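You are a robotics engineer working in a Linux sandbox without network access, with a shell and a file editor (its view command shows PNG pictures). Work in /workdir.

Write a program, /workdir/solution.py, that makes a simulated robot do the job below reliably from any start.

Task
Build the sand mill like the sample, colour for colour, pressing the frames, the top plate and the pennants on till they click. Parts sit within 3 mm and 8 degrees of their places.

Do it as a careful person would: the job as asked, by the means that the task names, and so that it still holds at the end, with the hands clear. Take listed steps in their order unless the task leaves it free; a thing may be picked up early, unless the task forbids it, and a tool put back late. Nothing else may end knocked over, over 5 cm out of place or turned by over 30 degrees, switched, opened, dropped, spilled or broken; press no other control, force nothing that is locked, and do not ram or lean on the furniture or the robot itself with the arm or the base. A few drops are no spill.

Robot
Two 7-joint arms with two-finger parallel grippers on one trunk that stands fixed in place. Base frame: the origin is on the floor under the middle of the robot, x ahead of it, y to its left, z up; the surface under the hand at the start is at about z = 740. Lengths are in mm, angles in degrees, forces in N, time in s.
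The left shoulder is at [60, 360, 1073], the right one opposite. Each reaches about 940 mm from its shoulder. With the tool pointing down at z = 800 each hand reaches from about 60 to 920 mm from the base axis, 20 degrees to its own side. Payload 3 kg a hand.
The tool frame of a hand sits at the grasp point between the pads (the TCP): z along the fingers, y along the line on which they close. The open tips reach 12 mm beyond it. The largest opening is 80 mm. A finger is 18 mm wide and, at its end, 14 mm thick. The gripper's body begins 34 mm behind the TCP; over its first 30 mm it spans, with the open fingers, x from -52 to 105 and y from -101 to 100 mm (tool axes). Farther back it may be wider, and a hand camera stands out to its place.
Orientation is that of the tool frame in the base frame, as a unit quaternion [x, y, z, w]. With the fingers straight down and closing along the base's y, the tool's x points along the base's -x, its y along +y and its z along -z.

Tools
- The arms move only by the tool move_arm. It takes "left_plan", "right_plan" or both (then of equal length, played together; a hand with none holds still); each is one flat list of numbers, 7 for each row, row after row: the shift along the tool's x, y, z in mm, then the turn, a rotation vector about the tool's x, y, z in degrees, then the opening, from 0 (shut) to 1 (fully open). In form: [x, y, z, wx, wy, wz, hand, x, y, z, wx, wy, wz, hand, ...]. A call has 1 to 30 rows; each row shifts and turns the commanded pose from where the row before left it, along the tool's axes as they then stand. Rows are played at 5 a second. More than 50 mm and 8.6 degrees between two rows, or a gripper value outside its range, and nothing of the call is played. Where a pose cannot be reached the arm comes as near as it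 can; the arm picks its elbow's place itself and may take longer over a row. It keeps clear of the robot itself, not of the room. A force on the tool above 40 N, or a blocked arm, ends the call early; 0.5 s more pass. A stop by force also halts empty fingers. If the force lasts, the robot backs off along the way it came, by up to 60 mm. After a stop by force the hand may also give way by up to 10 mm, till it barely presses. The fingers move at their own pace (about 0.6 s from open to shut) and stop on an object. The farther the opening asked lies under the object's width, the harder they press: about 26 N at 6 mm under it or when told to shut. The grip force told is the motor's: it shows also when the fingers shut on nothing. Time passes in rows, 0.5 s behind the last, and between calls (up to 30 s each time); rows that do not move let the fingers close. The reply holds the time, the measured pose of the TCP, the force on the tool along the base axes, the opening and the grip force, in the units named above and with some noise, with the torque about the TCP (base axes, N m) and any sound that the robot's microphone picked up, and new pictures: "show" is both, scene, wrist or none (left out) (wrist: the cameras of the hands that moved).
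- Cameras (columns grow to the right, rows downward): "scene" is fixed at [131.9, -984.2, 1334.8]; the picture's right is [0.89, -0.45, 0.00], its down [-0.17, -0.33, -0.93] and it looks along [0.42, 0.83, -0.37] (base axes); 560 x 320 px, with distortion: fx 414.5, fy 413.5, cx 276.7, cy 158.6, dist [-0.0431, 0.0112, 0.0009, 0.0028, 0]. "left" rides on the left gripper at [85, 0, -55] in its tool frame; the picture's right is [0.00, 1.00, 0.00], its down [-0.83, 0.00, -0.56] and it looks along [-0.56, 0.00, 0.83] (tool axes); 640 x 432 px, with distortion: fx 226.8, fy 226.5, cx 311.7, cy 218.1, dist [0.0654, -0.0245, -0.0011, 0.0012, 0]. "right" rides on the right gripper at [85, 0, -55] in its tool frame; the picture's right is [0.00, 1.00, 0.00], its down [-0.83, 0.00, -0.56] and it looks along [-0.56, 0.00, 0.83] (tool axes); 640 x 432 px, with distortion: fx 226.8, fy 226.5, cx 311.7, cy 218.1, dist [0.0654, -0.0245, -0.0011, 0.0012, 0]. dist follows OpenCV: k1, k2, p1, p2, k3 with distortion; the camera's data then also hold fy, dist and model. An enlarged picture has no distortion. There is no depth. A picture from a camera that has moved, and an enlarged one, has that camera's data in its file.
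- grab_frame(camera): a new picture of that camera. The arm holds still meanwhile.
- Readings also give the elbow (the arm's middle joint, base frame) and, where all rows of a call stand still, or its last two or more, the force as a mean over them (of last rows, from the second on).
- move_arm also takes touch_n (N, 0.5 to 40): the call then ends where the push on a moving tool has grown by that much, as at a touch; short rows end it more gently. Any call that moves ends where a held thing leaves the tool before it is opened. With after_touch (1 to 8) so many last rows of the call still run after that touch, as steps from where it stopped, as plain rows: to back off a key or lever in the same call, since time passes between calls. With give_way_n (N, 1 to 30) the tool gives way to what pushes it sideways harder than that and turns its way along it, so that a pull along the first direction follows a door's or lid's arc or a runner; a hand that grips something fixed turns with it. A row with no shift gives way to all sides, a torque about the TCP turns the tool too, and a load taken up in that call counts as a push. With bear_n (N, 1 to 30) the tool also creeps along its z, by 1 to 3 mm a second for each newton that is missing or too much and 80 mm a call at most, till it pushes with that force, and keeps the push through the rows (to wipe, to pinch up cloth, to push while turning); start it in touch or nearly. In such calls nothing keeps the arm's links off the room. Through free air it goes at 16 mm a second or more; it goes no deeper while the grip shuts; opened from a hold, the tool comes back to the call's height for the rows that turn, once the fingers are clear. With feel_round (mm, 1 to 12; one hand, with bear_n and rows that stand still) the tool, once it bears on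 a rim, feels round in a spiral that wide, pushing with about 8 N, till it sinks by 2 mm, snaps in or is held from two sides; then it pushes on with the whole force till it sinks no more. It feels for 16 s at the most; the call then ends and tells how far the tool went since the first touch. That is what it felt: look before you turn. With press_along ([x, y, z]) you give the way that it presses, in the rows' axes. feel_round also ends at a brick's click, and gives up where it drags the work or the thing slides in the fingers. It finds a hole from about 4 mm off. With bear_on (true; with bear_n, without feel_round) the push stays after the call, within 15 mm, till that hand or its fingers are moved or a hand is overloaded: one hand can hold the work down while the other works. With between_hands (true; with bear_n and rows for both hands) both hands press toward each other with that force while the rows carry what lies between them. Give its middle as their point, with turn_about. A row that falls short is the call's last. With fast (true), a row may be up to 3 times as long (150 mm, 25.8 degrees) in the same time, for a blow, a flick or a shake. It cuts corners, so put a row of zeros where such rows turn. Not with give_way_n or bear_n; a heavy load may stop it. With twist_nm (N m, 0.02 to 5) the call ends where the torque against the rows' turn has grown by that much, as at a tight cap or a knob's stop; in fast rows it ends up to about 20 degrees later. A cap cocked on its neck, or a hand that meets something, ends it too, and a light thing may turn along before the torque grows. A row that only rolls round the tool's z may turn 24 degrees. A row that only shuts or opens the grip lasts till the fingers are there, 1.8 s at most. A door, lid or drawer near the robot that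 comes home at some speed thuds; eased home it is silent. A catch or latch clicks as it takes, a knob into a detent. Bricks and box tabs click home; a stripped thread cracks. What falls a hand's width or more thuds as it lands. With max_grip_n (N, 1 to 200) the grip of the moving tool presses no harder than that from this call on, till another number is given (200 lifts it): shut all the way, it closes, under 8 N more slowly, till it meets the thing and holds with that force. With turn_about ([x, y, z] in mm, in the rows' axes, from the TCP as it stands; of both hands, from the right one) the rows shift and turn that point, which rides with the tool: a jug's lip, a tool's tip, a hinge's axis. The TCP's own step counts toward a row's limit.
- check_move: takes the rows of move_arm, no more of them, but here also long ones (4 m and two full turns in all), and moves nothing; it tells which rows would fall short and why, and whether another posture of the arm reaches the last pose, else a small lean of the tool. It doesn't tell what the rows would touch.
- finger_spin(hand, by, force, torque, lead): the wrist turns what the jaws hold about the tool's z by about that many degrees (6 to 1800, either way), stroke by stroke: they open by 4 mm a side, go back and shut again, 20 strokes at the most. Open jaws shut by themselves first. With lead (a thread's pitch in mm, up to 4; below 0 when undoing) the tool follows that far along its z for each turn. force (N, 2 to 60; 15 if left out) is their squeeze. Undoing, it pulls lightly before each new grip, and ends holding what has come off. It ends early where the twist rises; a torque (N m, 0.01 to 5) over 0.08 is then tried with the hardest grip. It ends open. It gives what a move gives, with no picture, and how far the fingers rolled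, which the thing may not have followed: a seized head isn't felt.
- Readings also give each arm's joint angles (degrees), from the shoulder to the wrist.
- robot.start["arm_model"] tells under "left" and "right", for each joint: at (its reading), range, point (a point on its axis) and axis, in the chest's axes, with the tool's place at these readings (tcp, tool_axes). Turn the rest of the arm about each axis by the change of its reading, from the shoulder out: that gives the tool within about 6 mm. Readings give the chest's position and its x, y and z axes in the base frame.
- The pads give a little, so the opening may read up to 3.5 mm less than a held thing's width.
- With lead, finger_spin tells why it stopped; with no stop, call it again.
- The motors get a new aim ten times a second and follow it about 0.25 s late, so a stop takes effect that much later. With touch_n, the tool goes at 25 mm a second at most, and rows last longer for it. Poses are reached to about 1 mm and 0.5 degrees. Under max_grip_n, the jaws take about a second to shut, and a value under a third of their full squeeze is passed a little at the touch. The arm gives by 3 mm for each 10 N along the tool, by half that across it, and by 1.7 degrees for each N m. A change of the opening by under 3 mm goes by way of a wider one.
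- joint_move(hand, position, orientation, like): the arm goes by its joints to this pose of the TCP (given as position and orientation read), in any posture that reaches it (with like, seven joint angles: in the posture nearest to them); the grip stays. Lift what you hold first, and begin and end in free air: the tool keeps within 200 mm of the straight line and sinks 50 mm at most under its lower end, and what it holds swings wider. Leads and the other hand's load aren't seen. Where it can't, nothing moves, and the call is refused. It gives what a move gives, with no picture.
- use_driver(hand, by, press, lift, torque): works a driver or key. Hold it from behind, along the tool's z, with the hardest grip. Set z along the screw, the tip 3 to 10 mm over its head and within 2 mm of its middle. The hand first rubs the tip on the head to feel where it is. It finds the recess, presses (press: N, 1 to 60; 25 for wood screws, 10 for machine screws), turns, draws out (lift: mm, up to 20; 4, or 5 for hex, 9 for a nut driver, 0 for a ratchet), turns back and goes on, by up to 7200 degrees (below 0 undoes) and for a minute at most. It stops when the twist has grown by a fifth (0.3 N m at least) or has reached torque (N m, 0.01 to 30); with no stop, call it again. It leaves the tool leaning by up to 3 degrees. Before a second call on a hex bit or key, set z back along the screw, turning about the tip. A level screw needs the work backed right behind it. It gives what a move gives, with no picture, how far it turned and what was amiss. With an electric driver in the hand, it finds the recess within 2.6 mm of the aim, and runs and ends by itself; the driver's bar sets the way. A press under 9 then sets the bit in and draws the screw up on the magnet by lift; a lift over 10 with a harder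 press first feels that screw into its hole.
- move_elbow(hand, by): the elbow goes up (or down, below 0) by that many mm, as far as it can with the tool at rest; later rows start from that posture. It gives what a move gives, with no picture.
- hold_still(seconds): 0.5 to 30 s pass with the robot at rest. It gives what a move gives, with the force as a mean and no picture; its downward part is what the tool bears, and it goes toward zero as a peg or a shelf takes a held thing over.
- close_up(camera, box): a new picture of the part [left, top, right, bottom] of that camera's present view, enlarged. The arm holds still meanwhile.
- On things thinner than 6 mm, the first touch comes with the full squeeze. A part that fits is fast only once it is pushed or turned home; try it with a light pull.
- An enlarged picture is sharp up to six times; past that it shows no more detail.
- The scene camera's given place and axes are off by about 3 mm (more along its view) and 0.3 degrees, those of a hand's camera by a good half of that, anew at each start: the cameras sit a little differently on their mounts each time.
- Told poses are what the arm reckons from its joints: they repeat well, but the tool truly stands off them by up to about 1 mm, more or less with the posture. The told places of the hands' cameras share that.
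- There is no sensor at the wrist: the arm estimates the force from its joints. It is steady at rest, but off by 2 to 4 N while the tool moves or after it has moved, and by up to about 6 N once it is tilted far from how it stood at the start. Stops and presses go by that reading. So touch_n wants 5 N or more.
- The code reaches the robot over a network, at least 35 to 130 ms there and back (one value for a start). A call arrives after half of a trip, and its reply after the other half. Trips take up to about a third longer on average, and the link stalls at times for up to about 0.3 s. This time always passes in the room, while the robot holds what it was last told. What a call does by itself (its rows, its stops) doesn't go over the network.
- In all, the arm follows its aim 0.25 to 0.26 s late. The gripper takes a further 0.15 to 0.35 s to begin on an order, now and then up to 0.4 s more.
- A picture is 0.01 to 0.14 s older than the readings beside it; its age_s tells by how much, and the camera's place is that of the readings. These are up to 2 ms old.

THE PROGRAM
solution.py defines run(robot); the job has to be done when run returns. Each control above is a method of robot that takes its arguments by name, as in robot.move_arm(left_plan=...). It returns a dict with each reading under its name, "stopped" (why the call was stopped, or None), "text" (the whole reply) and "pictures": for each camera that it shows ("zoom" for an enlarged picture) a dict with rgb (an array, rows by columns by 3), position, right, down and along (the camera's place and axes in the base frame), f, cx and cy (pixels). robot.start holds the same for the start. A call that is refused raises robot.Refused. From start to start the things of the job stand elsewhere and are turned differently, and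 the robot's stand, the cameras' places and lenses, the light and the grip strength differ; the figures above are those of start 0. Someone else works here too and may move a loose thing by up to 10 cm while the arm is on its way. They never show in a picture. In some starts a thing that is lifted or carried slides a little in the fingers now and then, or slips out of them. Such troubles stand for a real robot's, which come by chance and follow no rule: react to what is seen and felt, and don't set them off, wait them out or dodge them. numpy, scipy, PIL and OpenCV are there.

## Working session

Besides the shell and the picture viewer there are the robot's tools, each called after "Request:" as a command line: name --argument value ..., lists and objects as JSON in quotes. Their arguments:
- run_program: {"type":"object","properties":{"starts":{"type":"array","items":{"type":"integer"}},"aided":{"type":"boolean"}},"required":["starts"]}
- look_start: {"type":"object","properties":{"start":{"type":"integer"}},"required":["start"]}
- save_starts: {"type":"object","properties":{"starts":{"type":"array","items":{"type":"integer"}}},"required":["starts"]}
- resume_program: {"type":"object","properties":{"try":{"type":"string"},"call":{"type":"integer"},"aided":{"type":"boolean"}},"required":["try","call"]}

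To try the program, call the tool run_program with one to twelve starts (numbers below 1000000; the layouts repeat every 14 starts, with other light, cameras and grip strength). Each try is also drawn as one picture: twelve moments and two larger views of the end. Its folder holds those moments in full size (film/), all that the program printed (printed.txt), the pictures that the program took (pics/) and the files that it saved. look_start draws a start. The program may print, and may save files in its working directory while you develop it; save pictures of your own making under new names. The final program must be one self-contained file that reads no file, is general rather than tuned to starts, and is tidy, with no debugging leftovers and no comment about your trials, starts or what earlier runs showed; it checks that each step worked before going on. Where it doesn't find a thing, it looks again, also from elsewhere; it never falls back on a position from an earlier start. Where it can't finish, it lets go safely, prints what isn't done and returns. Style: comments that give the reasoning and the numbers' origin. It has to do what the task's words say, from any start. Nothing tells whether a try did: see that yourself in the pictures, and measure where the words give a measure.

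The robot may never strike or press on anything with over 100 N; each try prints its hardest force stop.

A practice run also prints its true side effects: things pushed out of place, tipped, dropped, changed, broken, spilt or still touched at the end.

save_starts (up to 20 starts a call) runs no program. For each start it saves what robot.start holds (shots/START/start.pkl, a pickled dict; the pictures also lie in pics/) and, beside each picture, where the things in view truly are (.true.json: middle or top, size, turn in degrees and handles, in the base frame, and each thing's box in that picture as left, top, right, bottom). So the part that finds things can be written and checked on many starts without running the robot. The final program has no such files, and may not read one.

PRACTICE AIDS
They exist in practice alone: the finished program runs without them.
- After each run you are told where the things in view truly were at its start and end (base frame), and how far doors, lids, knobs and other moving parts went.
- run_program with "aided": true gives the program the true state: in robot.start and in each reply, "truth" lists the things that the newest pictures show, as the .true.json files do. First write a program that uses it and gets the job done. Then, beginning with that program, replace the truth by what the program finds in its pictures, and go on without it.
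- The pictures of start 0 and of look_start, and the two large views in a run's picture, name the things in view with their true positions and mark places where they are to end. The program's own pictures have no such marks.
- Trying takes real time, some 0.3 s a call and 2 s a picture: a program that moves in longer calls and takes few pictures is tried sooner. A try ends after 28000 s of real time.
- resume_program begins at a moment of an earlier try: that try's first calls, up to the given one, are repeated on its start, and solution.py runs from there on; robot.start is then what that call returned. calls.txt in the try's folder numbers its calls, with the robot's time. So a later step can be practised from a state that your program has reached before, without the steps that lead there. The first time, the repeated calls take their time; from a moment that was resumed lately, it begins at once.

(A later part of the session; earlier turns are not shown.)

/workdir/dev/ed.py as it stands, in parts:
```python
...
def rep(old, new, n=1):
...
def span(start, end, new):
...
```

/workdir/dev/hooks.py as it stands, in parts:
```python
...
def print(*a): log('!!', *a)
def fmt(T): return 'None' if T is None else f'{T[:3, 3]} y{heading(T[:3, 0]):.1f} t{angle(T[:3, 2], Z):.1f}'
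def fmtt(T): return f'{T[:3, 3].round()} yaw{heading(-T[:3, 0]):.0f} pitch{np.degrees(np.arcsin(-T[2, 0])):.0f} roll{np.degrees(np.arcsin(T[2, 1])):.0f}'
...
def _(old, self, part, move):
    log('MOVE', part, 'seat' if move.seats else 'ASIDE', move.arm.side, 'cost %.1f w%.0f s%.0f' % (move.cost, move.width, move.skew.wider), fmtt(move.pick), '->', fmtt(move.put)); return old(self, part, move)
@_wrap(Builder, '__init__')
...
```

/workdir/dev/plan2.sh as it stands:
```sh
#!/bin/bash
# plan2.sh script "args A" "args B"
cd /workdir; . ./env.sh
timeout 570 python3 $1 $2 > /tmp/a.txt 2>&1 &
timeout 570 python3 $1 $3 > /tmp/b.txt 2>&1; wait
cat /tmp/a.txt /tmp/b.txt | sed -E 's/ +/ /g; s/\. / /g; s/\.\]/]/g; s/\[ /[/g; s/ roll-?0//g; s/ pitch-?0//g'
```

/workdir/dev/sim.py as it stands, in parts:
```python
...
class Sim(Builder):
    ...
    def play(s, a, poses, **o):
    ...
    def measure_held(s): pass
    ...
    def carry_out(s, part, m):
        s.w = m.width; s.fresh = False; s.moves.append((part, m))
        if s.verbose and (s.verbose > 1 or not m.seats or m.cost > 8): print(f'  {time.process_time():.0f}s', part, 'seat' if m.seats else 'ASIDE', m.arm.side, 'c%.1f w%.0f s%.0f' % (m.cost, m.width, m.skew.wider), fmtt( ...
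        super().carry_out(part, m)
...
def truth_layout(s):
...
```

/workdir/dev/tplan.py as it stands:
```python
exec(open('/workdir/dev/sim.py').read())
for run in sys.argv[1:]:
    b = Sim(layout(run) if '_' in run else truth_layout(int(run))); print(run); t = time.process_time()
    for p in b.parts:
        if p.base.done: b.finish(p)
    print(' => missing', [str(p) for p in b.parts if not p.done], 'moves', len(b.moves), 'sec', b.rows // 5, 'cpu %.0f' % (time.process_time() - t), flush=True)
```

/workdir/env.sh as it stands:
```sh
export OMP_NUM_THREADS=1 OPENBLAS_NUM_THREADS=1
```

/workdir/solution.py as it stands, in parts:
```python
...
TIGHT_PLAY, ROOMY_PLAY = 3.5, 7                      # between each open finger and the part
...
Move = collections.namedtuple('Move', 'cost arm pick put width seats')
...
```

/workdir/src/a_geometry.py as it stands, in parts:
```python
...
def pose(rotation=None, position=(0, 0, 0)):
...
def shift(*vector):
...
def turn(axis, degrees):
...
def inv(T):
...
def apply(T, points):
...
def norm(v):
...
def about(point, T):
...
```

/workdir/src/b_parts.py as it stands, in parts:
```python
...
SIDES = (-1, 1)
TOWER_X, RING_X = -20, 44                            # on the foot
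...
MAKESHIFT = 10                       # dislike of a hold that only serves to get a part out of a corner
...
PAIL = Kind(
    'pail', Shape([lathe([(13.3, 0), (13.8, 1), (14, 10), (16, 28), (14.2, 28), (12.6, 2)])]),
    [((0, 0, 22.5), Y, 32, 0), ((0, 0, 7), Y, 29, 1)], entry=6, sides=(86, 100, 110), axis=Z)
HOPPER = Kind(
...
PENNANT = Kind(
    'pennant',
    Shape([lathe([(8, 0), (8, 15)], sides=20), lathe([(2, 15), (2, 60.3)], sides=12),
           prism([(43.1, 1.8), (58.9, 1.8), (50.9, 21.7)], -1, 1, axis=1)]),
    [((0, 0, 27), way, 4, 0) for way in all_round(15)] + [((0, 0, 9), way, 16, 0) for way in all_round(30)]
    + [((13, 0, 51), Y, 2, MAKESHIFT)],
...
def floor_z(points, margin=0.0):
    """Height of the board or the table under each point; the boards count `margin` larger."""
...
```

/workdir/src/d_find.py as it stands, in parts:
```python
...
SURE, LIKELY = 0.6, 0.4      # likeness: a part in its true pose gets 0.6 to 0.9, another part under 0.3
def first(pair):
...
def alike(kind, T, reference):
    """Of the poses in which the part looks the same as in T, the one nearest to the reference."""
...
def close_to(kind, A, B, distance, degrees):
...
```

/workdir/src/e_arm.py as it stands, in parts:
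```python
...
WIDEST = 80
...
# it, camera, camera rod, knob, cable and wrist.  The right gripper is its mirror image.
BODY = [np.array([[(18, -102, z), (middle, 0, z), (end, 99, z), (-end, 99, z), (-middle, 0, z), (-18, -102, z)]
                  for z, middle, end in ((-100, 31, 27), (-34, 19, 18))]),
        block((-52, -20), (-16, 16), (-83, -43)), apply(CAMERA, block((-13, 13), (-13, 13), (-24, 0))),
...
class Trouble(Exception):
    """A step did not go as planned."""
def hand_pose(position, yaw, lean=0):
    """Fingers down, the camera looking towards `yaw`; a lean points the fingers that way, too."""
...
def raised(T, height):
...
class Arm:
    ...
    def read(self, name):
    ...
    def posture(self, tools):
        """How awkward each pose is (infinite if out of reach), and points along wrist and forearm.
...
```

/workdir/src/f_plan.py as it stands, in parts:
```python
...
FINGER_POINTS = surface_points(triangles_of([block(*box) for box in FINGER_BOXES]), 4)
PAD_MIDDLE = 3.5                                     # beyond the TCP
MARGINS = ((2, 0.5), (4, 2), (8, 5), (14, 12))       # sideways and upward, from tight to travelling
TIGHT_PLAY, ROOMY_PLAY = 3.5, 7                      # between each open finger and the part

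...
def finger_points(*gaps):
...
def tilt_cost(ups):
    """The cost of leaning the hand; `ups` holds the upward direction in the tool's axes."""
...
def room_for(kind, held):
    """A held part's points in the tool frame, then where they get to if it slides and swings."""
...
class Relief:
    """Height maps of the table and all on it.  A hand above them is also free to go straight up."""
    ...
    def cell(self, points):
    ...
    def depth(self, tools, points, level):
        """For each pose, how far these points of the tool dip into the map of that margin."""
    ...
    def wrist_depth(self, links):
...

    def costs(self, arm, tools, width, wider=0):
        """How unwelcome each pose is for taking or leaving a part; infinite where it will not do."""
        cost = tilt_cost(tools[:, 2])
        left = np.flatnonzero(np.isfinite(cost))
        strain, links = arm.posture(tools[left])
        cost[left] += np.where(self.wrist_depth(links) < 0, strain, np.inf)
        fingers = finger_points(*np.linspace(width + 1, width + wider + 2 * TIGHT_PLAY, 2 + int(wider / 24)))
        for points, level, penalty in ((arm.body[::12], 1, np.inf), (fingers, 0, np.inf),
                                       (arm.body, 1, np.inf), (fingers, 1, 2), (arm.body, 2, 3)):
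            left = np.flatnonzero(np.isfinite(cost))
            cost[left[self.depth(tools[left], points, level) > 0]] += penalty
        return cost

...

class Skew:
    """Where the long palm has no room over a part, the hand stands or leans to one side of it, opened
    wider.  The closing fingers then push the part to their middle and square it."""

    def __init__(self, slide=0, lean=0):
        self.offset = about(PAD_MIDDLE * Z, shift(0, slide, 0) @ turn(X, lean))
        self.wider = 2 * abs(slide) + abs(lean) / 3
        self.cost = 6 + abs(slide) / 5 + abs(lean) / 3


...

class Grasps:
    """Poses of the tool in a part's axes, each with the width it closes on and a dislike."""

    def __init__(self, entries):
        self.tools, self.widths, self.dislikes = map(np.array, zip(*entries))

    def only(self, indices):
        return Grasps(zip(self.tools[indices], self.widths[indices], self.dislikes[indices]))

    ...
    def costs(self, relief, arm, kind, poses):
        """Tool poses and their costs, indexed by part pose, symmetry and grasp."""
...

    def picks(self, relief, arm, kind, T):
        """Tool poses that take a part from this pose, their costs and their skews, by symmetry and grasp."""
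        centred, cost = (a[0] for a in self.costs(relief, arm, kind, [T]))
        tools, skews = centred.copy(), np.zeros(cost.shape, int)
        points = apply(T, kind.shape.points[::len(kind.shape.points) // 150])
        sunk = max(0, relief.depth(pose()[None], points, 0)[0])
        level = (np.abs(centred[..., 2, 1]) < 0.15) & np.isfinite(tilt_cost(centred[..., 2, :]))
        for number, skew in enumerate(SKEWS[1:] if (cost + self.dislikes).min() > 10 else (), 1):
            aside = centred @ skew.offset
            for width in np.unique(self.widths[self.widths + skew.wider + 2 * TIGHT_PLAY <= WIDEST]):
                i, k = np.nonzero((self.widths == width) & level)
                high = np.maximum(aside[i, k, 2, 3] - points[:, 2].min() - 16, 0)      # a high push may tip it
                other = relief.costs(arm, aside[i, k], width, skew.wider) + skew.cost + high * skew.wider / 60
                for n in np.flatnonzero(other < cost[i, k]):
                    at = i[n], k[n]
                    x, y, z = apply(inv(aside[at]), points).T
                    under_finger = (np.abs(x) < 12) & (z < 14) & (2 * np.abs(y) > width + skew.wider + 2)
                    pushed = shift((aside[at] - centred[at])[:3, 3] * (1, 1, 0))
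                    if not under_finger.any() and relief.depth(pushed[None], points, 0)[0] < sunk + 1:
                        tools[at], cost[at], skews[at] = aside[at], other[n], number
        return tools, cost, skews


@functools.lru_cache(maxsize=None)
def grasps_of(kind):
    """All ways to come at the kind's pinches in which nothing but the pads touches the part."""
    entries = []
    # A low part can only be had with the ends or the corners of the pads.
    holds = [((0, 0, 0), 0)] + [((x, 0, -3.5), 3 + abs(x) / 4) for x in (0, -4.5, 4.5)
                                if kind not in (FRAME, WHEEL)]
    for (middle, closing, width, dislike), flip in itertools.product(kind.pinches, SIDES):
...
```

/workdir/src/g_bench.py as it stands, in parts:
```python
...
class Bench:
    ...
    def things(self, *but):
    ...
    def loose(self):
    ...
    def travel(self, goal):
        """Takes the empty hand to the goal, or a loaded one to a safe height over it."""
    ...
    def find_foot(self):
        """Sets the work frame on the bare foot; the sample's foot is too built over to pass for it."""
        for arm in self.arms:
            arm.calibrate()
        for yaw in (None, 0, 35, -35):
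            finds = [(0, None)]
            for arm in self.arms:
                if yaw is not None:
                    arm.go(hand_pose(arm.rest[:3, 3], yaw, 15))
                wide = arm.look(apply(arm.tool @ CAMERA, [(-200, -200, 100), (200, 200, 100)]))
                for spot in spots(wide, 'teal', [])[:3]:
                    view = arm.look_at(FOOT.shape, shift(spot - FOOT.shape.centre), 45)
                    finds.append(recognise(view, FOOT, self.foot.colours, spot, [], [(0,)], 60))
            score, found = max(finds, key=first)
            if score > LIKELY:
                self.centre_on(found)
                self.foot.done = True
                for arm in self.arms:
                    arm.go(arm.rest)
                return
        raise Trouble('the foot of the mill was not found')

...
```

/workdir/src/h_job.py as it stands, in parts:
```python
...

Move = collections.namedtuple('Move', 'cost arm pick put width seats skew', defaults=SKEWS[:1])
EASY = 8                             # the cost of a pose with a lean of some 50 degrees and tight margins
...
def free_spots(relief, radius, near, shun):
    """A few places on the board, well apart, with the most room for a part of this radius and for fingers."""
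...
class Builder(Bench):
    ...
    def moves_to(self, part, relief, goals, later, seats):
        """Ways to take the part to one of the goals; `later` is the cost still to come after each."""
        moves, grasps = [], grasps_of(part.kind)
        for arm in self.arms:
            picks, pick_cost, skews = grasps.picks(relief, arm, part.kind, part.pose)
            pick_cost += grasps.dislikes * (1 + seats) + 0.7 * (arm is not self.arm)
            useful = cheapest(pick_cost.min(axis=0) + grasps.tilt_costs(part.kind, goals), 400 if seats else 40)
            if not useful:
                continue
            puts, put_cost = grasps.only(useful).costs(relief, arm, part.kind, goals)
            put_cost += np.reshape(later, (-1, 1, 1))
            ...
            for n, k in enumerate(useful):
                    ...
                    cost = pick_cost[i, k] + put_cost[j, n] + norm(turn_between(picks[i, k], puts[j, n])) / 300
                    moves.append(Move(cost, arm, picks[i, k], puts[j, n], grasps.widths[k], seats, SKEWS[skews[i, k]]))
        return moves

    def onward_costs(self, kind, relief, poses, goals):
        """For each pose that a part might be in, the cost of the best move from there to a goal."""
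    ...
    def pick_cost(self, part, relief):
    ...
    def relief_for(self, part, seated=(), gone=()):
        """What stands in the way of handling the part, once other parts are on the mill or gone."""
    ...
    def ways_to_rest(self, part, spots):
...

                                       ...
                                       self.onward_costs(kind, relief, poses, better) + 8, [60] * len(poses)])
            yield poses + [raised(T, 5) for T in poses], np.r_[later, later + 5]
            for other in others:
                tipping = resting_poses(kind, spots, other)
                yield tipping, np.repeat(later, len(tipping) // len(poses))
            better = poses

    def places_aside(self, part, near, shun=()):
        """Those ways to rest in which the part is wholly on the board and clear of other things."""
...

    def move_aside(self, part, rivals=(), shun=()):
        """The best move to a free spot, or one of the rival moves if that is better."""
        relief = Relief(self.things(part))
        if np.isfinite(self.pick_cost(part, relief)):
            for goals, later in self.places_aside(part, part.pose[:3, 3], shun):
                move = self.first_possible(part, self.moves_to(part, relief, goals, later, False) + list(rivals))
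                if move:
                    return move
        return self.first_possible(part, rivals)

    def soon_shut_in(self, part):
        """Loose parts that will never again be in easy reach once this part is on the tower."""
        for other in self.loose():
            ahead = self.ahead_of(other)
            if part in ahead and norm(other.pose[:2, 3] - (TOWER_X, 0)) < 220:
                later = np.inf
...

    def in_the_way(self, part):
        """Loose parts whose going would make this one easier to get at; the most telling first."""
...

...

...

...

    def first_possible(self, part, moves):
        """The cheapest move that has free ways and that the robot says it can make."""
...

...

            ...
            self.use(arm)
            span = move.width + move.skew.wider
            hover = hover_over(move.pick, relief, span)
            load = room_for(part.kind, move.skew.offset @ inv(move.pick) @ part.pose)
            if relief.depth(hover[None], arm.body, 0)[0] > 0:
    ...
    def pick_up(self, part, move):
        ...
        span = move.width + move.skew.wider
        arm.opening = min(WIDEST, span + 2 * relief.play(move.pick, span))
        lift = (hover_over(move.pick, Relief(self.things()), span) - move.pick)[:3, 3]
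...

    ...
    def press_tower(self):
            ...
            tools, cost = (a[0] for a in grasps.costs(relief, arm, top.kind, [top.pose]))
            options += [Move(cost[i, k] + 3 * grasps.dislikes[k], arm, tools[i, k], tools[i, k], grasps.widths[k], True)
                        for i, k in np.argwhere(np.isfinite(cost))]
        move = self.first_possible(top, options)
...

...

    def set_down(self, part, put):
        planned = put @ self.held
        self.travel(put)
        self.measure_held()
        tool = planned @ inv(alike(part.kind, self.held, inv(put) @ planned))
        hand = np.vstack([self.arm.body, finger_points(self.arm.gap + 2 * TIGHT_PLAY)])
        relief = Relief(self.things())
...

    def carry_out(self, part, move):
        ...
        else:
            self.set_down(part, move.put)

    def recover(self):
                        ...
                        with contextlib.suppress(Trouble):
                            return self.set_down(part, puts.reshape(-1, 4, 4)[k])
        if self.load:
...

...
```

```bash
cd /workdir && . ./env.sh && cat > /tmp/d.py <<'E'
exec(open('/workdir/dev/sim.py').read())
from scipy.spatial import cKDTree
from scipy.optimize import differential_evolution
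for L,idx,z,w,maxs,maxr in [eval(a) for a in sys.argv[1:]]:
  b=Sim(truth_layout(L)); p=min([q for q in b.parts if q.kind is (PAIL if idx else PENNANT)],key=lambda q:-q.pose[1,3]); print(L,p,fmt(p.pose),'slide',maxs,'roll',maxr)
  P=np.vstack([apply(T,s.points[::2]) for s,T in b.things(*b.loose())])
  col=P[(P[:,2]>179)&(P[:,0]<200)]; col=col[np.unique(np.round(col[:,:2]/2.5),axis=0,return_index=True)[1]]
  col=np.vstack([np.c_[col[:,:2],np.full(len(col),h)] for h in range(0,180,4)])
  for name,tree in (('3d',cKDTree(P)),('col',cKDTree(np.vstack([P,col])))):
    for arm in b.arms:
      def f(v,show=False):
        yaw,pitch,roll,sl,dx,dz=v
        T=hand_pose(apply(p.pose,(0,0,z)),yaw,pitch)@shift(dx,sl,dz)@turn(X,roll)@shift(0,0,-3.5)
        Q=apply(T,arm.body[::2]); c,l=arm.posture(T[None]); Wr=apply(T,[(0,0,-k) for k in (180,210,240,270)])
        m=[186-Q[:,1].max(),(Q[:,2]-floor_z(Q)).min()]
        if min(m)<-5 or not np.isfinite(c[0]): return 40-min(m)
        m+=[tree.query(Q,distance_upper_bound=15)[0].min(),tree.query(l[0])[0].min()-55,tree.query(Wr)[0].min()-45,15]
        x0=139 if name=='3d' else 120
        ins=np.minimum(np.minimum(Q[:,0]-x0,24-np.abs(Q[:,1]-78)),190-Q[:,2]).max()
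        if ins>0: m[2]=-ins
        return np.array(m) if show else -min(m)
      r=min((differential_evolution(f,[(y0,y0+90),(-60,60),(-maxr,maxr+.01),(-maxs,maxs+.01),(-5,5),(-3.5,0)],popsize=7,maxiter=28,polish=False,seed=1,tol=0) for y0 in (-135,-45,45,135)),key=lambda r:r.fun)
      print('  ',name,arm.side,'%.1f'%-r.fun,r.x.round(),f(r.x,True).round(),flush=True)
E
dev/plan2.sh /tmp/d.py "5,1,22.5,32,0,0 5,1,22.5,32,20,0 5,1,22.5,32,18,15 5,1,22.5,32,18,25" "2,0,27,4,0,0 3,0,27,4,0,0 7,0,27,4,0,0 2,0,27,4,0,15 3,0,27,4,0,15 7,0,27,4,0,15"
```

```text
5 purple pail [67 159 -12] y44.0 t0.0 slide 0 roll 0
 3d left -28.3 [85 28 0 0 5 -3] 28.0
 3d right 0.5 [-121 -51 0 0 -5 -3] [1 1 1 6 53 15]
 col left -28.3 [85 28 0 0 5 -3] 28.0
 col right -10.5 [102 17 0 0 5 -3] [-3 33 -10 -11 -4 15]
5 purple pail [67 159 -12] y44.0 t0.0 slide 20 roll 0
 3d left -26.4 [76 27 0 -20 5 -3] 26.0
 3d right 5.0 [75 30 0 20 4 -3] [5 7 5 40 53 15]
 col left -26.4 [76 27 0 -20 5 -3] 26.0
 col right -3.1 [106 18 0 20 -1 -1] [-2 31 -3 -3 12 15]
5 purple pail [67 159 -12] y44.0 t0.0 slide 18 roll 15
 3d left -23.1 [71 25 -13 -17 5 -3] 23.0
 3d right 9.1 [107 21 15 18 3 -1] [9 15 9 35 51 15]
 col left -23.1 [71 25 -13 -17 5 -3] 23.0
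 col right -0.5 [98 23 15 17 -3 -3] [1 18 -1 38 62 15]
5 purple pail [67 159 -12] y44.0 t0.0 slide 18 roll 25
 3d left -26.1 [111 24 15 17 4 -3] 26.0
 3d right 11.3 [109 20 18 17 5 -3] [11 11 12 40 57 15]
 col left -26.1 [111 24 15 17 4 -3] 26.0
 col right 5.3 [106 21 22 16 -2 -3] [6 6 5 48 73 15]
2 red pennant [60.11 112.42 0 ] y74.0 t0.0 slide 0 roll 0
 3d left 15.0 [-129 -39 0 0 1 -2] [21 35 inf 60 92 15]
 3d right 15.0 [-130 -37 0 0 -0 -2] [22 37 inf 76 90 15]
 col left 15.0 [-131 -50 0 0 -2 -3] [26 20 inf 35 72 15]
 col right 15.0 [-134 -50 0 0 2 -0] [20 22 inf 49 73 15]
3 red pennant [91.05 77.78 0 ] y152.0 t0.0 slide 0 roll 0
 3d left 25.9 [89 5 0 0 5 -3] -26.0
 3d right 15.0 [-125 -42 0 0 -4 -2] [68 29 inf 89 86 15]
 col left 25.9 [89 5 0 0 5 -3] -26.0
 col right 14.9 [20 30 0 0 5 -3] [15 24 15 81 77 15]
7 red pennant [71.48 102.1 0 ] y-47.0 t0.0 slide 0 roll 0
 3d left 15.0 [-133 -34 0 0 -0 -2] [23 42 inf 64 77 15]
 3d right 15.0 [-134 -43 0 0 2 -1] [28 31 inf 41 91 15]
 col left 15.0 [-132 -45 0 0 -1 -2] [31 27 inf 36 85 15]
 col right 15.0 [-134 -43 0 0 -3 -3] [32 28 inf 41 89 15]
2 red pennant [60.11 112.42 0 ] y74.0 t0.0 slide 0 roll 15
 3d left 15.0 [-130 -43 2 0 -1 -0] [24 29 inf 49 89 15]
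 3d right 15.0 [-130 -46 -6 0 -2 -2] [19 25 inf 54 79 15]
 col left 15.0 [-135 -44 3 0 -4 -3] [21 28 inf 48 86 15]
 col right 15.0 [-126 -52 -12 0 1 -1] [18 19 inf 38 64 15]
3 red pennant [91.05 77.78 0 ] y152.0 t0.0 slide 0 roll 15
 3d left 25.8 [89 5 0 0 5 -3] -26.0
 3d right 15.0 [-121 -44 -9 0 2 -1] [59 31 inf 81 85 15]
 col left 25.8 [89 5 0 0 5 -3] -26.0
 col right 15.0 [-126 -48 -10 0 2 -1] [52 25 inf 72 77 15]
7 red pennant [71.48 102.1 0 ] y-47.0 t0.0 slide 0 roll 15
 3d left 15.0 [-135 -48 8 0 2 -1] [36 25 inf 27 76 15]
 3d right 15.0 [-135 -34 6 0 1 -3] [31 41 inf 66 69 15]
 col left 15.0 [-135 -49 -10 0 -1 -1] [15 19 inf 24 70 15]
 col right 15.0 [-134 -43 -4 0 -4 -2] [25 28 inf 41 87 15]
```

```bash
cd /workdir && . ./env.sh && sed -i "s/(('3d',cKDTree(P)),('col'/(('col'/; s/np.vstack(\[P,col\])))):/np.vstack([P,col]))),):/" /tmp/d.py && dev/plan2.sh /tmp/d.py "5,1,26,32,33,0 5,1,26,32,42,0 5,1,26,32,48,0" "7,1,22.5,32,0,0 7,1,22.5,32,10,0 7,1,22.5,32,20,0"; grep -h "pail" runs/004_start5/printed.txt runs/006_start19/printed.txt | head; ls runs/006_start19 | head -30
```

```text
5 purple pail [67 159 -12] y44.0 t0.0 slide 33 roll 0
 col left -23.0 [76 27 0 -32 5 -3] 23.0
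 col right 1.9 [75 33 0 33 3 -2] [2 4 2 46 66 15]
5 purple pail [67 159 -12] y44.0 t0.0 slide 42 roll 0
 col left -22.7 [105 27 0 42 5 -3] 23.0
 col right 5.7 [79 32 0 42 5 -3] [6 7 6 48 68 15]
5 purple pail [67 159 -12] y44.0 t0.0 slide 48 roll 0
 col left -21.7 [105 26 0 48 5 -3] 22.0
 col right 7.2 [85 32 0 48 1 -3] [7 8 7 48 65 15]
7 purple pail [-84.36 161.44 -12 ] y88.0 t0.0 slide 0 roll 0
 col left 10.2 [85 29 0 0 5 -3] [10 10 12 96 112 15]
 col right 8.7 [84 29 0 0 5 -3] [9 9 10 82 111 15]
7 purple pail [-84.36 161.44 -12 ] y88.0 t0.0 slide 10 roll 0
 col left 10.7 [79 28 0 -9 5 -3] [11 11 13 94 113 15]
 col right 9.2 [77 29 0 -10 5 -3] [9 9 14 83 112 15]
7 purple pail [-84.36 161.44 -12 ] y88.0 t0.0 slide 20 roll 0
 col left 11.7 [76 27 0 -18 5 -3] [12 12 12 95 113 15]
 col right 10.1 [75 28 0 -17 5 -3] [10 11 10 83 112 15]
calls.txt
film
film.png
fo_left.pkl
fo_right.pkl
foot_left_0.pkl
foot_left_1.pkl
foot_left_2.pkl
foot_right_0.pkl
foot_right_1.pkl
foot_right_2.pkl
fs_left.pkl
fs_right.pkl
part_-190_10.pkl
part_-190_2.pkl
part_-190_3.pkl
part_-190_4.pkl
part_-190_7.pkl
part_-190_9.pkl
part_0_0.pkl
part_0_1.pkl
part_0_10.pkl
part_0_11.pkl
part_0_14.pkl
part_0_8.pkl
part_190_12.pkl
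part_190_5.pkl
part_190_6.pkl
pics
printed.txt
```

```bash
cd /workdir && . ./env.sh && python3 - <<'E'
exec(open('dev/ed.py').read())
span("    def picks(self, relief, arm, kind, T):","@functools.lru_cache(maxsize=None)",'''    def picks(self, relief, arm, kind, T):
        """Tool poses that take a part from this pose, their costs and slides, by symmetry and grasp.

        Where the long palm has no room over the part, the hand stands to one side by the slide, and
        the closing fingers push the part to their middle.
        """
        centred, cost = (a[0] for a in self.costs(relief, arm, kind, [T]))
        tools, slides = centred.copy(), np.zeros(cost.shape)
        points = apply(T, kind.shape.points[::len(kind.shape.points) // 200])
        floor, sunk = points[:, 2].min(), max(0, relief.depth(pose()[None], points, 0)[0])
        level = (np.abs(centred[..., 2, 1]) < 0.15) & np.isfinite(tilt_cost(centred[..., 2, :]))
        for slide in np.outer(SLIDES, SIDES).ravel() if (cost + self.dislikes).min() > 10 else ():
            aside = centred @ shift(0, slide, 0)
            for width in np.unique(self.widths[self.widths + 2 * (abs(slide) + TIGHT_PLAY) <= WIDEST]):
                i, k = np.nonzero((self.widths == width) & level)
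                other = relief.costs(arm, aside[i, k], width, abs(slide)) + 6 + abs(slide) / 5
                for n in np.flatnonzero(other < cost[i, k]):
                    at = i[n], k[n]
                    x, y, z = apply(inv(centred[at]), points).T
                    in_lane = (np.abs(x) < 12) & (z < 14) & (y * np.sign(slide) > width / 2 + 3)
                    # A push that is higher up than half the part's footing may tip it.
                    steep = (aside[at][2, 3] - floor - 10) / (np.ptp(y[points[:, 2] < floor + 3]) / 2 + 1)
                    other[n] += np.clip(steep - 1, 0, 2) * abs(slide) / 2
                    pushed = shift(slide * centred[at][:3, 1] * (1, 1, 0))
                    if other[n] < cost[at] and not in_lane.any() and relief.depth(pushed[None], points, 0) < sunk + 1:
                        tools[at], cost[at], slides[at] = aside[at], other[n], slide
        return tools, cost, slides


''')
span("class Skew:","class Grasps:","")
rep("TIGHT_PLAY, ROOMY_PLAY = 3.5, 7 ","SLIDES = (10, 19, 27, 34)\nTIGHT_PLAY, ROOMY_PLAY = 3.5, 7 ")
rep("def costs(self, arm, tools, width, wider=0):","def costs(self, arm, tools, width, slide=0):")
rep("np.linspace(width + 1, width + wider + 2 * TIGHT_PLAY, 2 + int(wider / 24))","np.linspace(width + 1, width + 2 * (TIGHT_PLAY + slide), 2 + slide // 12)")
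rep("'cost arm pick put width seats skew', defaults=SKEWS[:1])","'cost arm pick put width seats slide', defaults=[0])")
rep("picks, pick_cost, skews =","picks, pick_cost, slides =")
rep("seats, SKEWS[skews[i, k]]))","seats, slides[i, k]))")
rep("span = move.width + move.skew.wider","span = move.width + 2 * abs(move.slide)",2)
rep("move.skew.offset @ inv(","shift(0, move.slide, 0) @ inv(",2)
rep("move.width, move.skew.wider)","move.width, move.slide)")
rep("span + 2 * relief.play(move.pick, span))","span + 2 * (TIGHT_PLAY if move.width < 6 and kind is not PENNANT else relief.play(move.pick, span)))")
rep("[((0, 0, 22.5), Y, 32, 0), ((0, 0, 7), Y, 29, 1)], entry=6,","[((0, 0, 22.5), Y, 32, 0), ((0, 0, 7), Y, 29, 1), ((0, 13.5, 32), Y, 5, MAKESHIFT)],\n    entry=6,")
span("    def in_the_way(self, part):","    def first_possible",'''    def in_the_way(self, part, seats):
        """Loose parts whose going would make this one much easier to handle; the most telling first."""
        places = [part.pose, part.place][:1 + seats]
        near = [p for p in self.loose() if p is not part and min(norm((p.pose - T)[:2, 3]) for T in places) < 200]

        def cost_without(*others):
            relief = self.relief_for(part, gone=others)
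            return (min(80, self.pick_cost(part, relief))
                    + (seats and min(80, self.onward_costs(part.kind, relief, [part.place], [part.place])[0])))

        now = cost_without()
        least = cost_without(*near) if now > EASY else now
        if least > now - EASY:
            return []
        for other in sorted(near, key=lambda p: -norm((p.pose - part.pose)[:2, 3])):
            if cost_without(*set(near) - {other}) < least + (now - least) / 4:
                near.remove(other)
        return near

    def clearing_move(self, part, seats):
        for other in self.in_the_way(part, seats):
            move = other.shifts < 2 and self.move_aside(other, shun=[part.pose[:3, 3], other.pose[:3, 3]])
            if move:
                return other, move
        return None

    def next_move(self, part):
        """The move that best serves to get this part on the mill, and the part that is to make it."""
        for other in self.soon_shut_in(part) if part.kind.clicks else ():
            mover, move = self.clearing_move(other, False) or (other, self.move_aside(other))
            if move:
                return mover, move
        relief = self.relief_for(part)
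        moves = self.moves_to(part, relief, [part.place], [0], True)
        mover, move = part, self.first_possible(part, [m for m in moves if m.cost < 10 + 10 * part.shifts])
        if not move:
            mover, move = self.clearing_move(part, True) or (part, None)
        if not move and np.isfinite(self.onward_costs(part.kind, relief, [part.place], [part.place])[0]):
            move = self.move_aside(part, moves)
        if not move:
            raise Trouble('no grasp is within reach')
        return mover, move

''')
rep("            if part in ahead and norm(other.pose[:2, 3] - (TOWER_X, 0)) < 220:","            if part in ahead and other.shifts < 2 and norm(other.pose[:2, 3] - (TOWER_X, 0)) < 220:")
E
sed -i "s/m.skew.wider)/m.slide)/" dev/sim.py; dev/plan2.sh dev/tplan.py "5 7 3 1 9" "0 2 8 10 6 4"
```

```text
5
purple pail: no grasp is within reach
purple pail: no grasp is within reach
 => missing ['purple pail'] moves 12 sec 225 cpu 40
7
 50s blue frame ASIDE right c5.7 w70 s0 [-113 63 38] yaw-162 -> [-19 -80 38] yaw180
 59s red frame ASIDE right c23.8 w12 s0 [31 71 33] yaw9 pitch10 -> [112 -71 35] yaw90 pitch-2
 63s purple pail ASIDE right c15.5 w32 s0 [-86 154 14] yaw75 pitch30 -> [-119 69 26] yaw105 pitch30
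 72s red pennant ASIDE right c12.8 w4 s0 [66 97 31] yaw-137 pitch-30 -> [-137 90 31] yaw-150 pitch-30
 => missing [] moves 17 sec 300 cpu 64
3
 116s red frame ASIDE left c15.5 w70 s0 [-13 136 46] yaw84 pitch30 roll-3 -> [113 -103 45] yaw90 pitch50
 121s red pennant ASIDE right c37.3 w16 s-19 [79 93 17] yaw-148 pitch-50 -> [27 -97 17] yaw-150 pitch-50
 148s green sieve seat right c10.1 w54 s0 [109 -12 23] yaw30 -> [-23 3 237] yaw135
 => missing [] moves 15 sec 299 cpu 46
1
 167s orange wheel ASIDE left c9.4 w36 s0 [-117 2 21] yaw0 pitch10 -> [-241 98 21] yaw120 pitch10
 => missing [] moves 14 sec 263 cpu 28
9
 187s red frame ASIDE right c12.1 w12 s0 [-6 134 35] yaw92 pitch18 roll1 -> [101 -114 33] yaw150 pitch40
 196s red pennant ASIDE right c13.0 w4 s0 [74 58 34] yaw-107 pitch-20 -> [-186 -40 34] yaw-120 pitch-20
 210s orange wheel ASIDE left c8.9 w36 s0 [-141 2 22] yaw-0 -> [-247 87 21] yaw-0 roll15
 => missing [] moves 16 sec 295 cpu 43
0
 11s red frame ASIDE left c14.6 w12 s0 [3 87 47] yaw32 pitch30 -> [52 -97 47] yaw90 pitch30
 45s red pennant ASIDE left c6.8 w4 s0 [171 -147 18] yaw-18 -> [104 -98 30] yaw-75
 => missing [] moves 15 sec 276 cpu 49
2
 61s red frame ASIDE left c7.9 w70 s0 [-21 96 46] yaw90 pitch20 -> [23 -81 46] yaw90 pitch20
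 75s red pennant ASIDE right c17.6 w4 s0 [58 110 33] yaw-136 pitch-30 -> [104 -101 33] yaw-90 pitch-30
 => missing [] moves 15 sec 278 cpu 47
8
 99s white pan ASIDE left c14.5 w50 s0 [29 -127 18] yaw91 pitch-8 roll-1 -> [31 -92 17] yaw-0 pitch-40
 102s purple pail seat right c8.9 w32 s0 [66 -167 6] yaw80 pitch56 -> [42 -1 30] yaw-150 pitch-30
 108s blue frame seat left c19.2 w12 s-19 [52 68 33] yaw-5 pitch20 -> [9 -16 57] yaw90 pitch20
 114s green sieve ASIDE left c12.1 w54 s0 [-24 89 19] yaw-120 pitch-10 -> [137 -33 19] yaw-60 pitch-10
 121s orange wheel seat left c9.1 w36 s0 [-130 -24 21] yaw10 roll-15 -> [-32 0 160] yaw-0
 => missing [] moves 15 sec 289 cpu 37
10
 144s red pennant ASIDE left c17.1 w2 s0 [78 62 54] yaw53 pitch20 -> [95 -99 54] yaw90 pitch20
 157s red frame seat left c12.8 w12 s0 [8 80 47] yaw-2 pitch20 -> [9 -16 123] yaw90 pitch20
 => missing [] moves 14 sec 247 cpu 44
6
 190s red frame seat left c13.3 w12 s0 [-34 117 38] yaw-72 pitch-34 roll-7 -> [-49 -18 108] yaw-90 pitch-50
 195s red pennant ASIDE right c13.8 w4 s0 [72 71 34] yaw-129 pitch-10 -> [100 -95 34] yaw165 pitch-10
 => missing [] moves 14 sec 267 cpu 37
4
 225s blue frame ASIDE right c31.7 w12 s0 [-102 95 42] yaw86 pitch-10 -> [52 -98 39] yaw90 pitch68
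 => missing [] moves 14 sec 242 cpu 42
```

```bash
cd /workdir && . ./env.sh && cat > /tmp/d2.py <<'E'
exec(open('/workdir/dev/sim.py').read())
b=Sim(truth_layout(5)); p=b.parts[1]; print(p, fmt(p.pose))
R=Relief(b.things(*b.loose())); g=grasps_of(PAIL)
print(b.pick_cost(p,R), [fmtt(t) for t in g.tools[g.widths==5]])
arm=b.arms[1]
for yaw in (75,90):
  for sl in (34,):
    T=hand_pose(apply(p.pose,(0,0,32)),yaw,30)@shift(0,13.5+sl,-3.5); c,l=arm.posture(T[None]); Q=apply(T,arm.body)
    print(fmtt(T),[R.depth(T[None],arm.body,l)[0] for l in (0,1)],R.depth(T[None],finger_points(6,40,80),0),R.wrist_depth(l),c,Q[R.maps[1][R.cell(Q)]>Q[:,2]][:5])
b=Sim(truth_layout(4))
for q in b.parts[:2]: q.done=True; q.pose=q.place
p=b.parts[2]; print(free_spots(Relief(b.things(p)),p.kind.shape.radius,p.pose[:3,3],()))
for goals,later in itertools.islice(b.places_aside(p,p.pose[:3,3]),2):
    print([(fmt(T),l.round(1)) for T,l in zip(goals,later)][:24])
    for m in sorted(b.moves_to(p,Relief(b.things(p)),goals,later,False),key=first)[:3]: print(m.cost,m.width,fmtt(m.pick),fmtt(m.put))
E
python3 /tmp/d2.py | cut -c1-1500
```

```text
purple pail [ 67. 159. -12.] y44.0 t0.0
inf ['[ 2. 14. 35.] yaw-180 pitch40 roll0', '[ 0. 14. 36.] yaw-180 pitch-0 roll0', '[-2. 14. 35.] yaw-180 pitch-40 roll0', '[-2. 14. 35.] yaw-0 pitch40 roll0', '[ 0. 14. 36.] yaw-0 pitch-0 roll0', '[ 2. 14. 35.] yaw-0 pitch-40 roll0']
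[ 21. 170.  23.] yaw75 pitch30 roll0 [np.float64(4942.6240234375), np.float64(4947.72412109375)] [4990.36] [-54.14] [inf] [[ 11.8  185.99 103.59]
 [ 12.84 189.85  96.66]
 [ 13.87 193.72  89.73]
 [ 11.3  196.48  86.27]
 [ 17.99 184.33 103.59]]
[ 20. 157.  23.] yaw90 pitch30 roll0 [np.float64(113.0294418334961), np.float64(114.5294418334961)] [-19.99] [-55.94] [1.6] [[118.5  101.14 101.02]
 [118.5  104.5   92.8 ]
 [118.5  106.18  88.69]
 [118.5   90.1   99.73]
 [118.5   98.26  89.2 ]]
[array([-133,   76]), array([ 23, -80]), array([-43,  88]), array([-181,  -32])]
[('[-133.   76.    0.] y0.0 t0.0', np.float64(5.2)), ('[-133.   76.    0.] y30.0 t0.0', np.float64(5.1)), ('[-133.   76.    0.] y60.0 t0.0', np.float64(5.1)), ('[-133.   76.    0.] y90.0 t0.0', np.float64(5.2)), ('[-133.   76.    0.] y120.0 t0.0', np.float64(5.3)), ('[-133.   76.    0.] y150.0 t0.0', np.float64(5.3)), ('[ 23. -80.   0.] y0.0 t0.0', np.float64(5.1)), ('[-43.  88.   0.] y90.0 t0.0', np.float64(35.0))]
[('[-133.     82.03    4.99] y0.0 t12.0', np.int64(20)), ('[-139.03   76.      7.28] y0.0 t12.0', np.int64(20)), ('[-136.01   81.22    4.99] y30.0 t12.0', np.int64(20)), ('[-138.22   72.99    7.28] y30.0 t12.0', np.int64(20)), ('[-138.22   79.01    4.99] y60.0 t12.0', np.int64(20)), ('[-136.01   70.78    7.28] y60.0 t12.0', np.int64(20)), ('[-139.03   76.      4.99] y90.0 t12.0', np.int64(20)), ('[-133.     69.97    7.28] y90.0 t12.0', np.int64(20)), ('[-138.22   72.99    4.99] y120.0 t12.0', np.int64(20)), ('[-129.99   70.78    7.28] y120.0 t12.0', np.int64(20)), ('[-136.01   70.78    4.99] y150.0 t12.0', np.int64(20)), ('[-127.78   72.99    7.28] y150.0 t12.0', np.int64(20)), ('[-133.     69.97    4.99] y180.0 t12.0', np.int64(20)), ('[-126.97   76.      7.28] y180.0 t12.0', np.int64(20)), ('[-129.99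   70.78    4.99] y-150.0 t12.0', np.int64(20)), ('[-127.78   79.01    7.28] y-150.0 t12.0', np.int64(20)), ('[-127.78   72.99    4.99] y-120.0 t12.0', np.int64(20)), ('[-129.99   81.22    7.28] y-120.0 t12.0', np.int64(20)), ('[-126.97   76.      4.99] y-90.0 t12.0', np.int64(20)), ('[-133.     82.03    7.28] y-90.0 t12.0', np.int64(20)), ('[-127.78   79.01    4.99] y-60.0 t12.0', np.int64(20)), ('[-136.01   81.22    7.28] y-60.0 t12.0', np.int64(20)), ('[-129.99   81.22    4.99] y-30.0 t12.0', np.int64(20)), ('[-138.22   79.01    7.28] y-30.0 t12.0', np.int64(20))]
31.73692198517765 12 [-102.   95.   42.] yaw86 pitch-10 roll-0 [ 52. -98.  39.] yaw90 pitch68 roll-0
34.55051157561848 12 [-102.   95.   42.] yaw86 pitch-10 roll-0 [  39. -110.   39.] yaw60 pitch68 roll-0
```

```bash
cd /workdir && . ./env.sh && python3 - <<'E'
exec(open('dev/ed.py').read())
span("    def picks(self, relief, arm, kind, T):","@functools.lru_cache(maxsize=None)",'''    def picks(self, relief, arm, kind, T):
        """Tool poses that take a part from this pose, their costs and slides, by symmetry and grasp.

        Where the long palm has no room over the part, the hand stands to one side by the slide, at
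        worst also a little askew, and the closing fingers push the part to their middle.
        """
        centred, cost = (a[0] for a in self.costs(relief, arm, kind, [T]))
        tools, slides = centred.copy(), np.zeros(cost.shape)
        points = apply(T, kind.shape.points[::len(kind.shape.points) // 200])
        floor, sunk = points[:, 2].min(), max(0, relief.depth(pose()[None], points, 0)[0])
        hopeful = (np.abs(centred[..., 2, 1]) < 0.15) & np.isfinite(tilt_cost(centred[..., 2, :]))
        hopeful[hopeful] = relief.depth(centred[hopeful], BODY_CORE, 0) < 0
        for yaw, pitch in itertools.product((0, 7, -7), (0, 5)):
            if (cost + self.dislikes).min() < (45 if yaw or pitch else 10):
                break
            for slide, width in itertools.product(np.outer(SLIDES, SIDES).ravel(), np.unique(self.widths)):
                i, k = np.nonzero(hopeful & (self.widths == width) & (width + 2 * (abs(slide) + TIGHT_PLAY) <= WIDEST))
                aside = about(T[:3, 3], turn(Z, yaw)) @ centred[i, k] @ turn(Y, pitch) @ shift(0, slide, 0)
                other = relief.costs(arm, aside, width, abs(slide)) + 6 + (abs(slide) + abs(yaw)) / 5
                for n in np.flatnonzero(other < cost[i, k]):
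                    at = i[n], k[n]
                    x, y, z = apply(inv(centred[at]), points).T
                    in_lane = (np.abs(x) < 12) & (z < 14) & (y * np.sign(slide) > width / 2 + 3)
                    blocked = relief.depth(shift(*slide * aside[n, :2, 1], 0)[None], points, 0)[0] > sunk + 1
                    # A push that is higher up than half the part's footing may tip it.
                    steep = (aside[n, 2, 3] - floor - 10) / (np.ptp(y[points[:, 2] < floor + 3]) / 2 + 1)
                    other[n] += np.clip(steep - 1, 0, 2) * abs(slide) / 2
                    if other[n] < cost[at] and not in_lane.any() and not blocked:
                        tools[at], cost[at], slides[at] = aside[n], other[n], slide
        return tools, cost, slides


''')
rep("PAD_MIDDLE = 3.5 ","BODY_CORE = np.array([(0, y, z) for y in (-60, 0, 60) for z in (-45, -90)] + [(0, 0, -160)])   # in it at any slide\nPAD_MIDDLE = 3.5 ")
rep("((0, 13.5, 32), Y, 5, MAKESHIFT)","((0, 13.5, 33.5), Y, 5, MAKESHIFT)")
rep("(end, 99, z), (-end, 99, z)","(end, y, z), (-end, y, z)")
rep("for z, middle, end in ((-100, 31, 27), (-34, 19, 18))","for z, middle, end, y in ((-100, 31, 27, 97), (-34, 19, 18, 100))")
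span("    def move_aside(self, part, rivals=(), shun=()):","    def soon_shut_in",'''    def move_aside(self, part, rivals=(), shun=()):
        """The best move to a free spot, or one of the rival moves if that is better."""
        relief, moves = Relief(self.things(part)), list(rivals)
        fair = self.pick_cost(part, relief) + 2 * EASY
        for goals, later in self.places_aside(part, part.pose[:3, 3], shun) if fair < np.inf else ():
            moves += self.moves_to(part, relief, goals, later, False)
            move = self.first_possible(part, [m for m in moves if m.cost < fair])
            if move:
                return move
            moves = [m for m in moves if m.cost >= fair]
        return self.first_possible(part, moves)

''')
rep("yield poses + [raised(T, 5) for T in poses], np.r_[later, later + 5]","yield poses + [raised(T, 5) for T in poses], np.r_[later + 6, later + 11]")
rep("yield tipping, np.repeat(later, len(tipping) // len(poses))","yield tipping, np.repeat(later + 11, len(tipping) // len(poses))")
rep("'cost arm pick put width seats slide', defaults=[0])","'cost arm pick put held width slide seats')")
rep("moves.append(Move(cost, arm, picks[i, k], puts[j, n], grasps.widths[k], seats, slides[i, k]))","""moves.append(Move(cost, arm, picks[i, k], puts[j, n], inv(grasps.tools[k]), grasps.widths[k],
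                                      slides[i, k], seats))""")
rep("load = room_for(part.kind, shift(0, move.slide, 0) @ inv(move.pick) @ part.pose)","load = room_for(part.kind, move.held)")
rep("part, shift(0, move.slide, 0) @ inv(arm.tool) @ part.pose, None","part, move.held, None")
rep("""            options += [Move(cost[i, k] + 3 * grasps.dislikes[k], arm, tools[i, k], tools[i, k], grasps.widths[k], True)
                        for i, k in np.argwhere(np.isfinite(cost))]""","""            options += [Move(cost[i, k] + 3 * grasps.dislikes[k], arm, tools[i, k], tools[i, k], inv(grasps.tools[k]),
                             grasps.widths[k], 0, True) for i, k in np.argwhere(np.isfinite(cost))]""")
rep('''    def set_down(self, part, put):
        planned = put @ self.held
        self.travel(put)
        self.measure_held()
        tool = planned @ inv(alike(part.kind, self.held, inv(put) @ planned))
''','''    def set_down(self, part, put, held):
        self.travel(put)
        self.measure_held()
        tool = put @ held @ inv(alike(part.kind, self.held, held))
''')
rep("self.set_down(part, move.put)","self.set_down(part, move.put, move.held)")
rep("self.set_down(part, puts.reshape(-1, 4, 4)[k])","self.set_down(part, puts.reshape(-1, 4, 4)[k], self.held)")
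# duplicates
rep('''            if score > LIKELY:
                part.pose, part.last_seen = T, T[:3, 3]
''','''            if score > LIKELY and not any(p.kind is part.kind and p.pose is not None
                                          and close_to(p.kind, p.pose, T, 10, 181) for p in self.parts):
                part.pose, part.last_seen = T, T[:3, 3]
''')
E
dev/plan2.sh dev/tplan.py "5 3" "4 8 12"
```

```text
5
purple pail: no grasp is within reach
purple pail: no grasp is within reach
 => missing ['purple pail'] moves 12 sec 225 cpu 44
3
 61s red pennant ASIDE right c31.5 w4 s-10 [79 76 31] yaw-118 pitch-35 -> [88 -99 31] yaw180 pitch-30
 67s red frame seat right c12.4 w70 s0 [-13 129 28] yaw-95 pitch-40 roll3 -> [-20 -17 102] yaw-90 pitch-60
 88s green sieve seat right c10.1 w54 s0 [109 -12 23] yaw30 -> [-23 3 237] yaw135
 => missing [] moves 14 sec 274 cpu 49
4
 16s blue frame ASIDE left c15.8 w70 s0 [-130 109 42] yaw86 -> [-133 62 42] yaw-90
 20s blue frame seat left c8.3 w70 s0 [-133 60 27] yaw90 pitch30 -> [-20 -3 69] yaw-90 pitch-60
 => missing [] moves 14 sec 257 cpu 49
8
 52s white pan ASIDE left c14.5 w50 s0 [29 -127 18] yaw91 pitch-8 roll-1 -> [31 -92 17] yaw-0 pitch-40
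 56s purple pail seat right c8.9 w32 s0 [66 -167 6] yaw80 pitch56 -> [42 -1 30] yaw-150 pitch-30
 62s blue frame seat left c19.2 w12 s-19 [52 68 33] yaw-5 pitch20 -> [9 -16 57] yaw90 pitch20
 69s green sieve ASIDE left c12.1 w54 s0 [-24 89 19] yaw-120 pitch-10 -> [137 -33 19] yaw-60 pitch-10
 79s orange wheel seat left c9.1 w36 s0 [-130 -24 21] yaw10 roll-15 -> [-32 0 160] yaw-0
 => missing [] moves 15 sec 290 cpu 44
12
 101s red frame ASIDE left c15.9 w12 s0 [-6 141 45] yaw104 pitch24 roll5 -> [-6 -82 47] yaw90 pitch40
 122s orange wheel ASIDE left c10.0 w36 s0 [-149 2 21] yaw-0 pitch10 -> [-252 78 21] yaw30 pitch10
 129s red pennant ASIDE right c9.5 w4 s0 [97 -10 34] yaw47 -> [88 -92 34] yaw150
 144s red pennant ASIDE right c15.3 w4 s0 [311 -95 24] yaw123 pitch-39 roll-14 -> [108 -87 31] yaw165 pitch30
 => missing [] moves 17 sec 321 cpu 54
```

```bash
cd /workdir && . ./env.sh && cat > /tmp/d2.py <<'E'
exec(open('/workdir/dev/sim.py').read())
b=Sim(truth_layout(5)); p=b.parts[1]; print(p, fmt(p.pose))
R=Relief(b.things(*b.loose())); g=grasps_of(PAIL)
print(b.pick_cost(p,R), [fmtt(t)[-22:] for t in g.tools[g.widths==5]])
arm=b.arms[1]
for yaw in (83,90,97):
  for pitch in (30,35):
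    T=hand_pose(apply(p.pose,(0,0,33.5)),yaw,pitch)@shift(0,47.5,-3.5); c,l=arm.posture(T[None]); Q=apply(T,arm.body)
    print(fmtt(T),[R.depth(T[None],arm.body,l)[0].round() for l in (0,1)],R.depth(T[None],finger_points(6,40,80),0),R.wrist_depth(l),c,Q[R.maps[1][R.cell(Q)]>Q[:,2]][:1], R.depth((T@shift(0,-34,0))[None],BODY_CORE,0))
E
python3 /tmp/d2.py | cut -c1-1500
```

```text
purple pail [ 67. 159. -12.] y44.0 t0.0
inf [' yaw-180 pitch50 roll0', ' yaw-180 pitch40 roll0', ' yaw-180 pitch30 roll0', ' yaw-180 pitch-0 roll0', 'yaw-180 pitch-30 roll0', 'yaw-180 pitch-40 roll0', 'yaw-180 pitch-50 roll0', '.] yaw-0 pitch50 roll0', '.] yaw-0 pitch40 roll0', '.] yaw-0 pitch30 roll0', '.] yaw-0 pitch-0 roll0', '] yaw-0 pitch-30 roll0', '] yaw-0 pitch-40 roll0', '] yaw-0 pitch-50 roll0']
[ 20. 163.  25.] yaw83 pitch30 roll0 [np.float64(4913.0), np.float64(4914.0)] [-21.49] [-55.92] [3.1] [[  9.07 182.01  98.16]] [-63.35]
[ 20. 163.  24.] yaw83 pitch35 roll0 [np.float64(-8.0), np.float64(4913.0)] [4980.8] [-37.62] [1.81] [[  5.91 182.54  89.42]] [-61.08]
[ 20. 157.  25.] yaw90 pitch30 roll0 [np.float64(-18.0), np.float64(113.0)] [-21.49] [-57.44] [1.55] [[116.7  101.14 102.52]] [-75.35]
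[ 20. 157.  24.] yaw90 pitch35 roll0 [np.float64(116.0), np.float64(126.0)] [-21.23] [-39.11] [0.73] [[116.7  100.19 101.3 ]] [-61.08]
[ 20. 151.  25.] yaw97 pitch30 roll0 [np.float64(111.0), np.float64(113.0)] [-21.49] [-60.26] [0.64] [[116.5   96.39 148.34]] [-63.35]
[ 20. 151.  24.] yaw97 pitch35 roll0 [np.float64(117.0), np.float64(125.0)] [-21.23] [-42.3] [0.24] [[116.07  99.9  151.95]] [-61.08]
```

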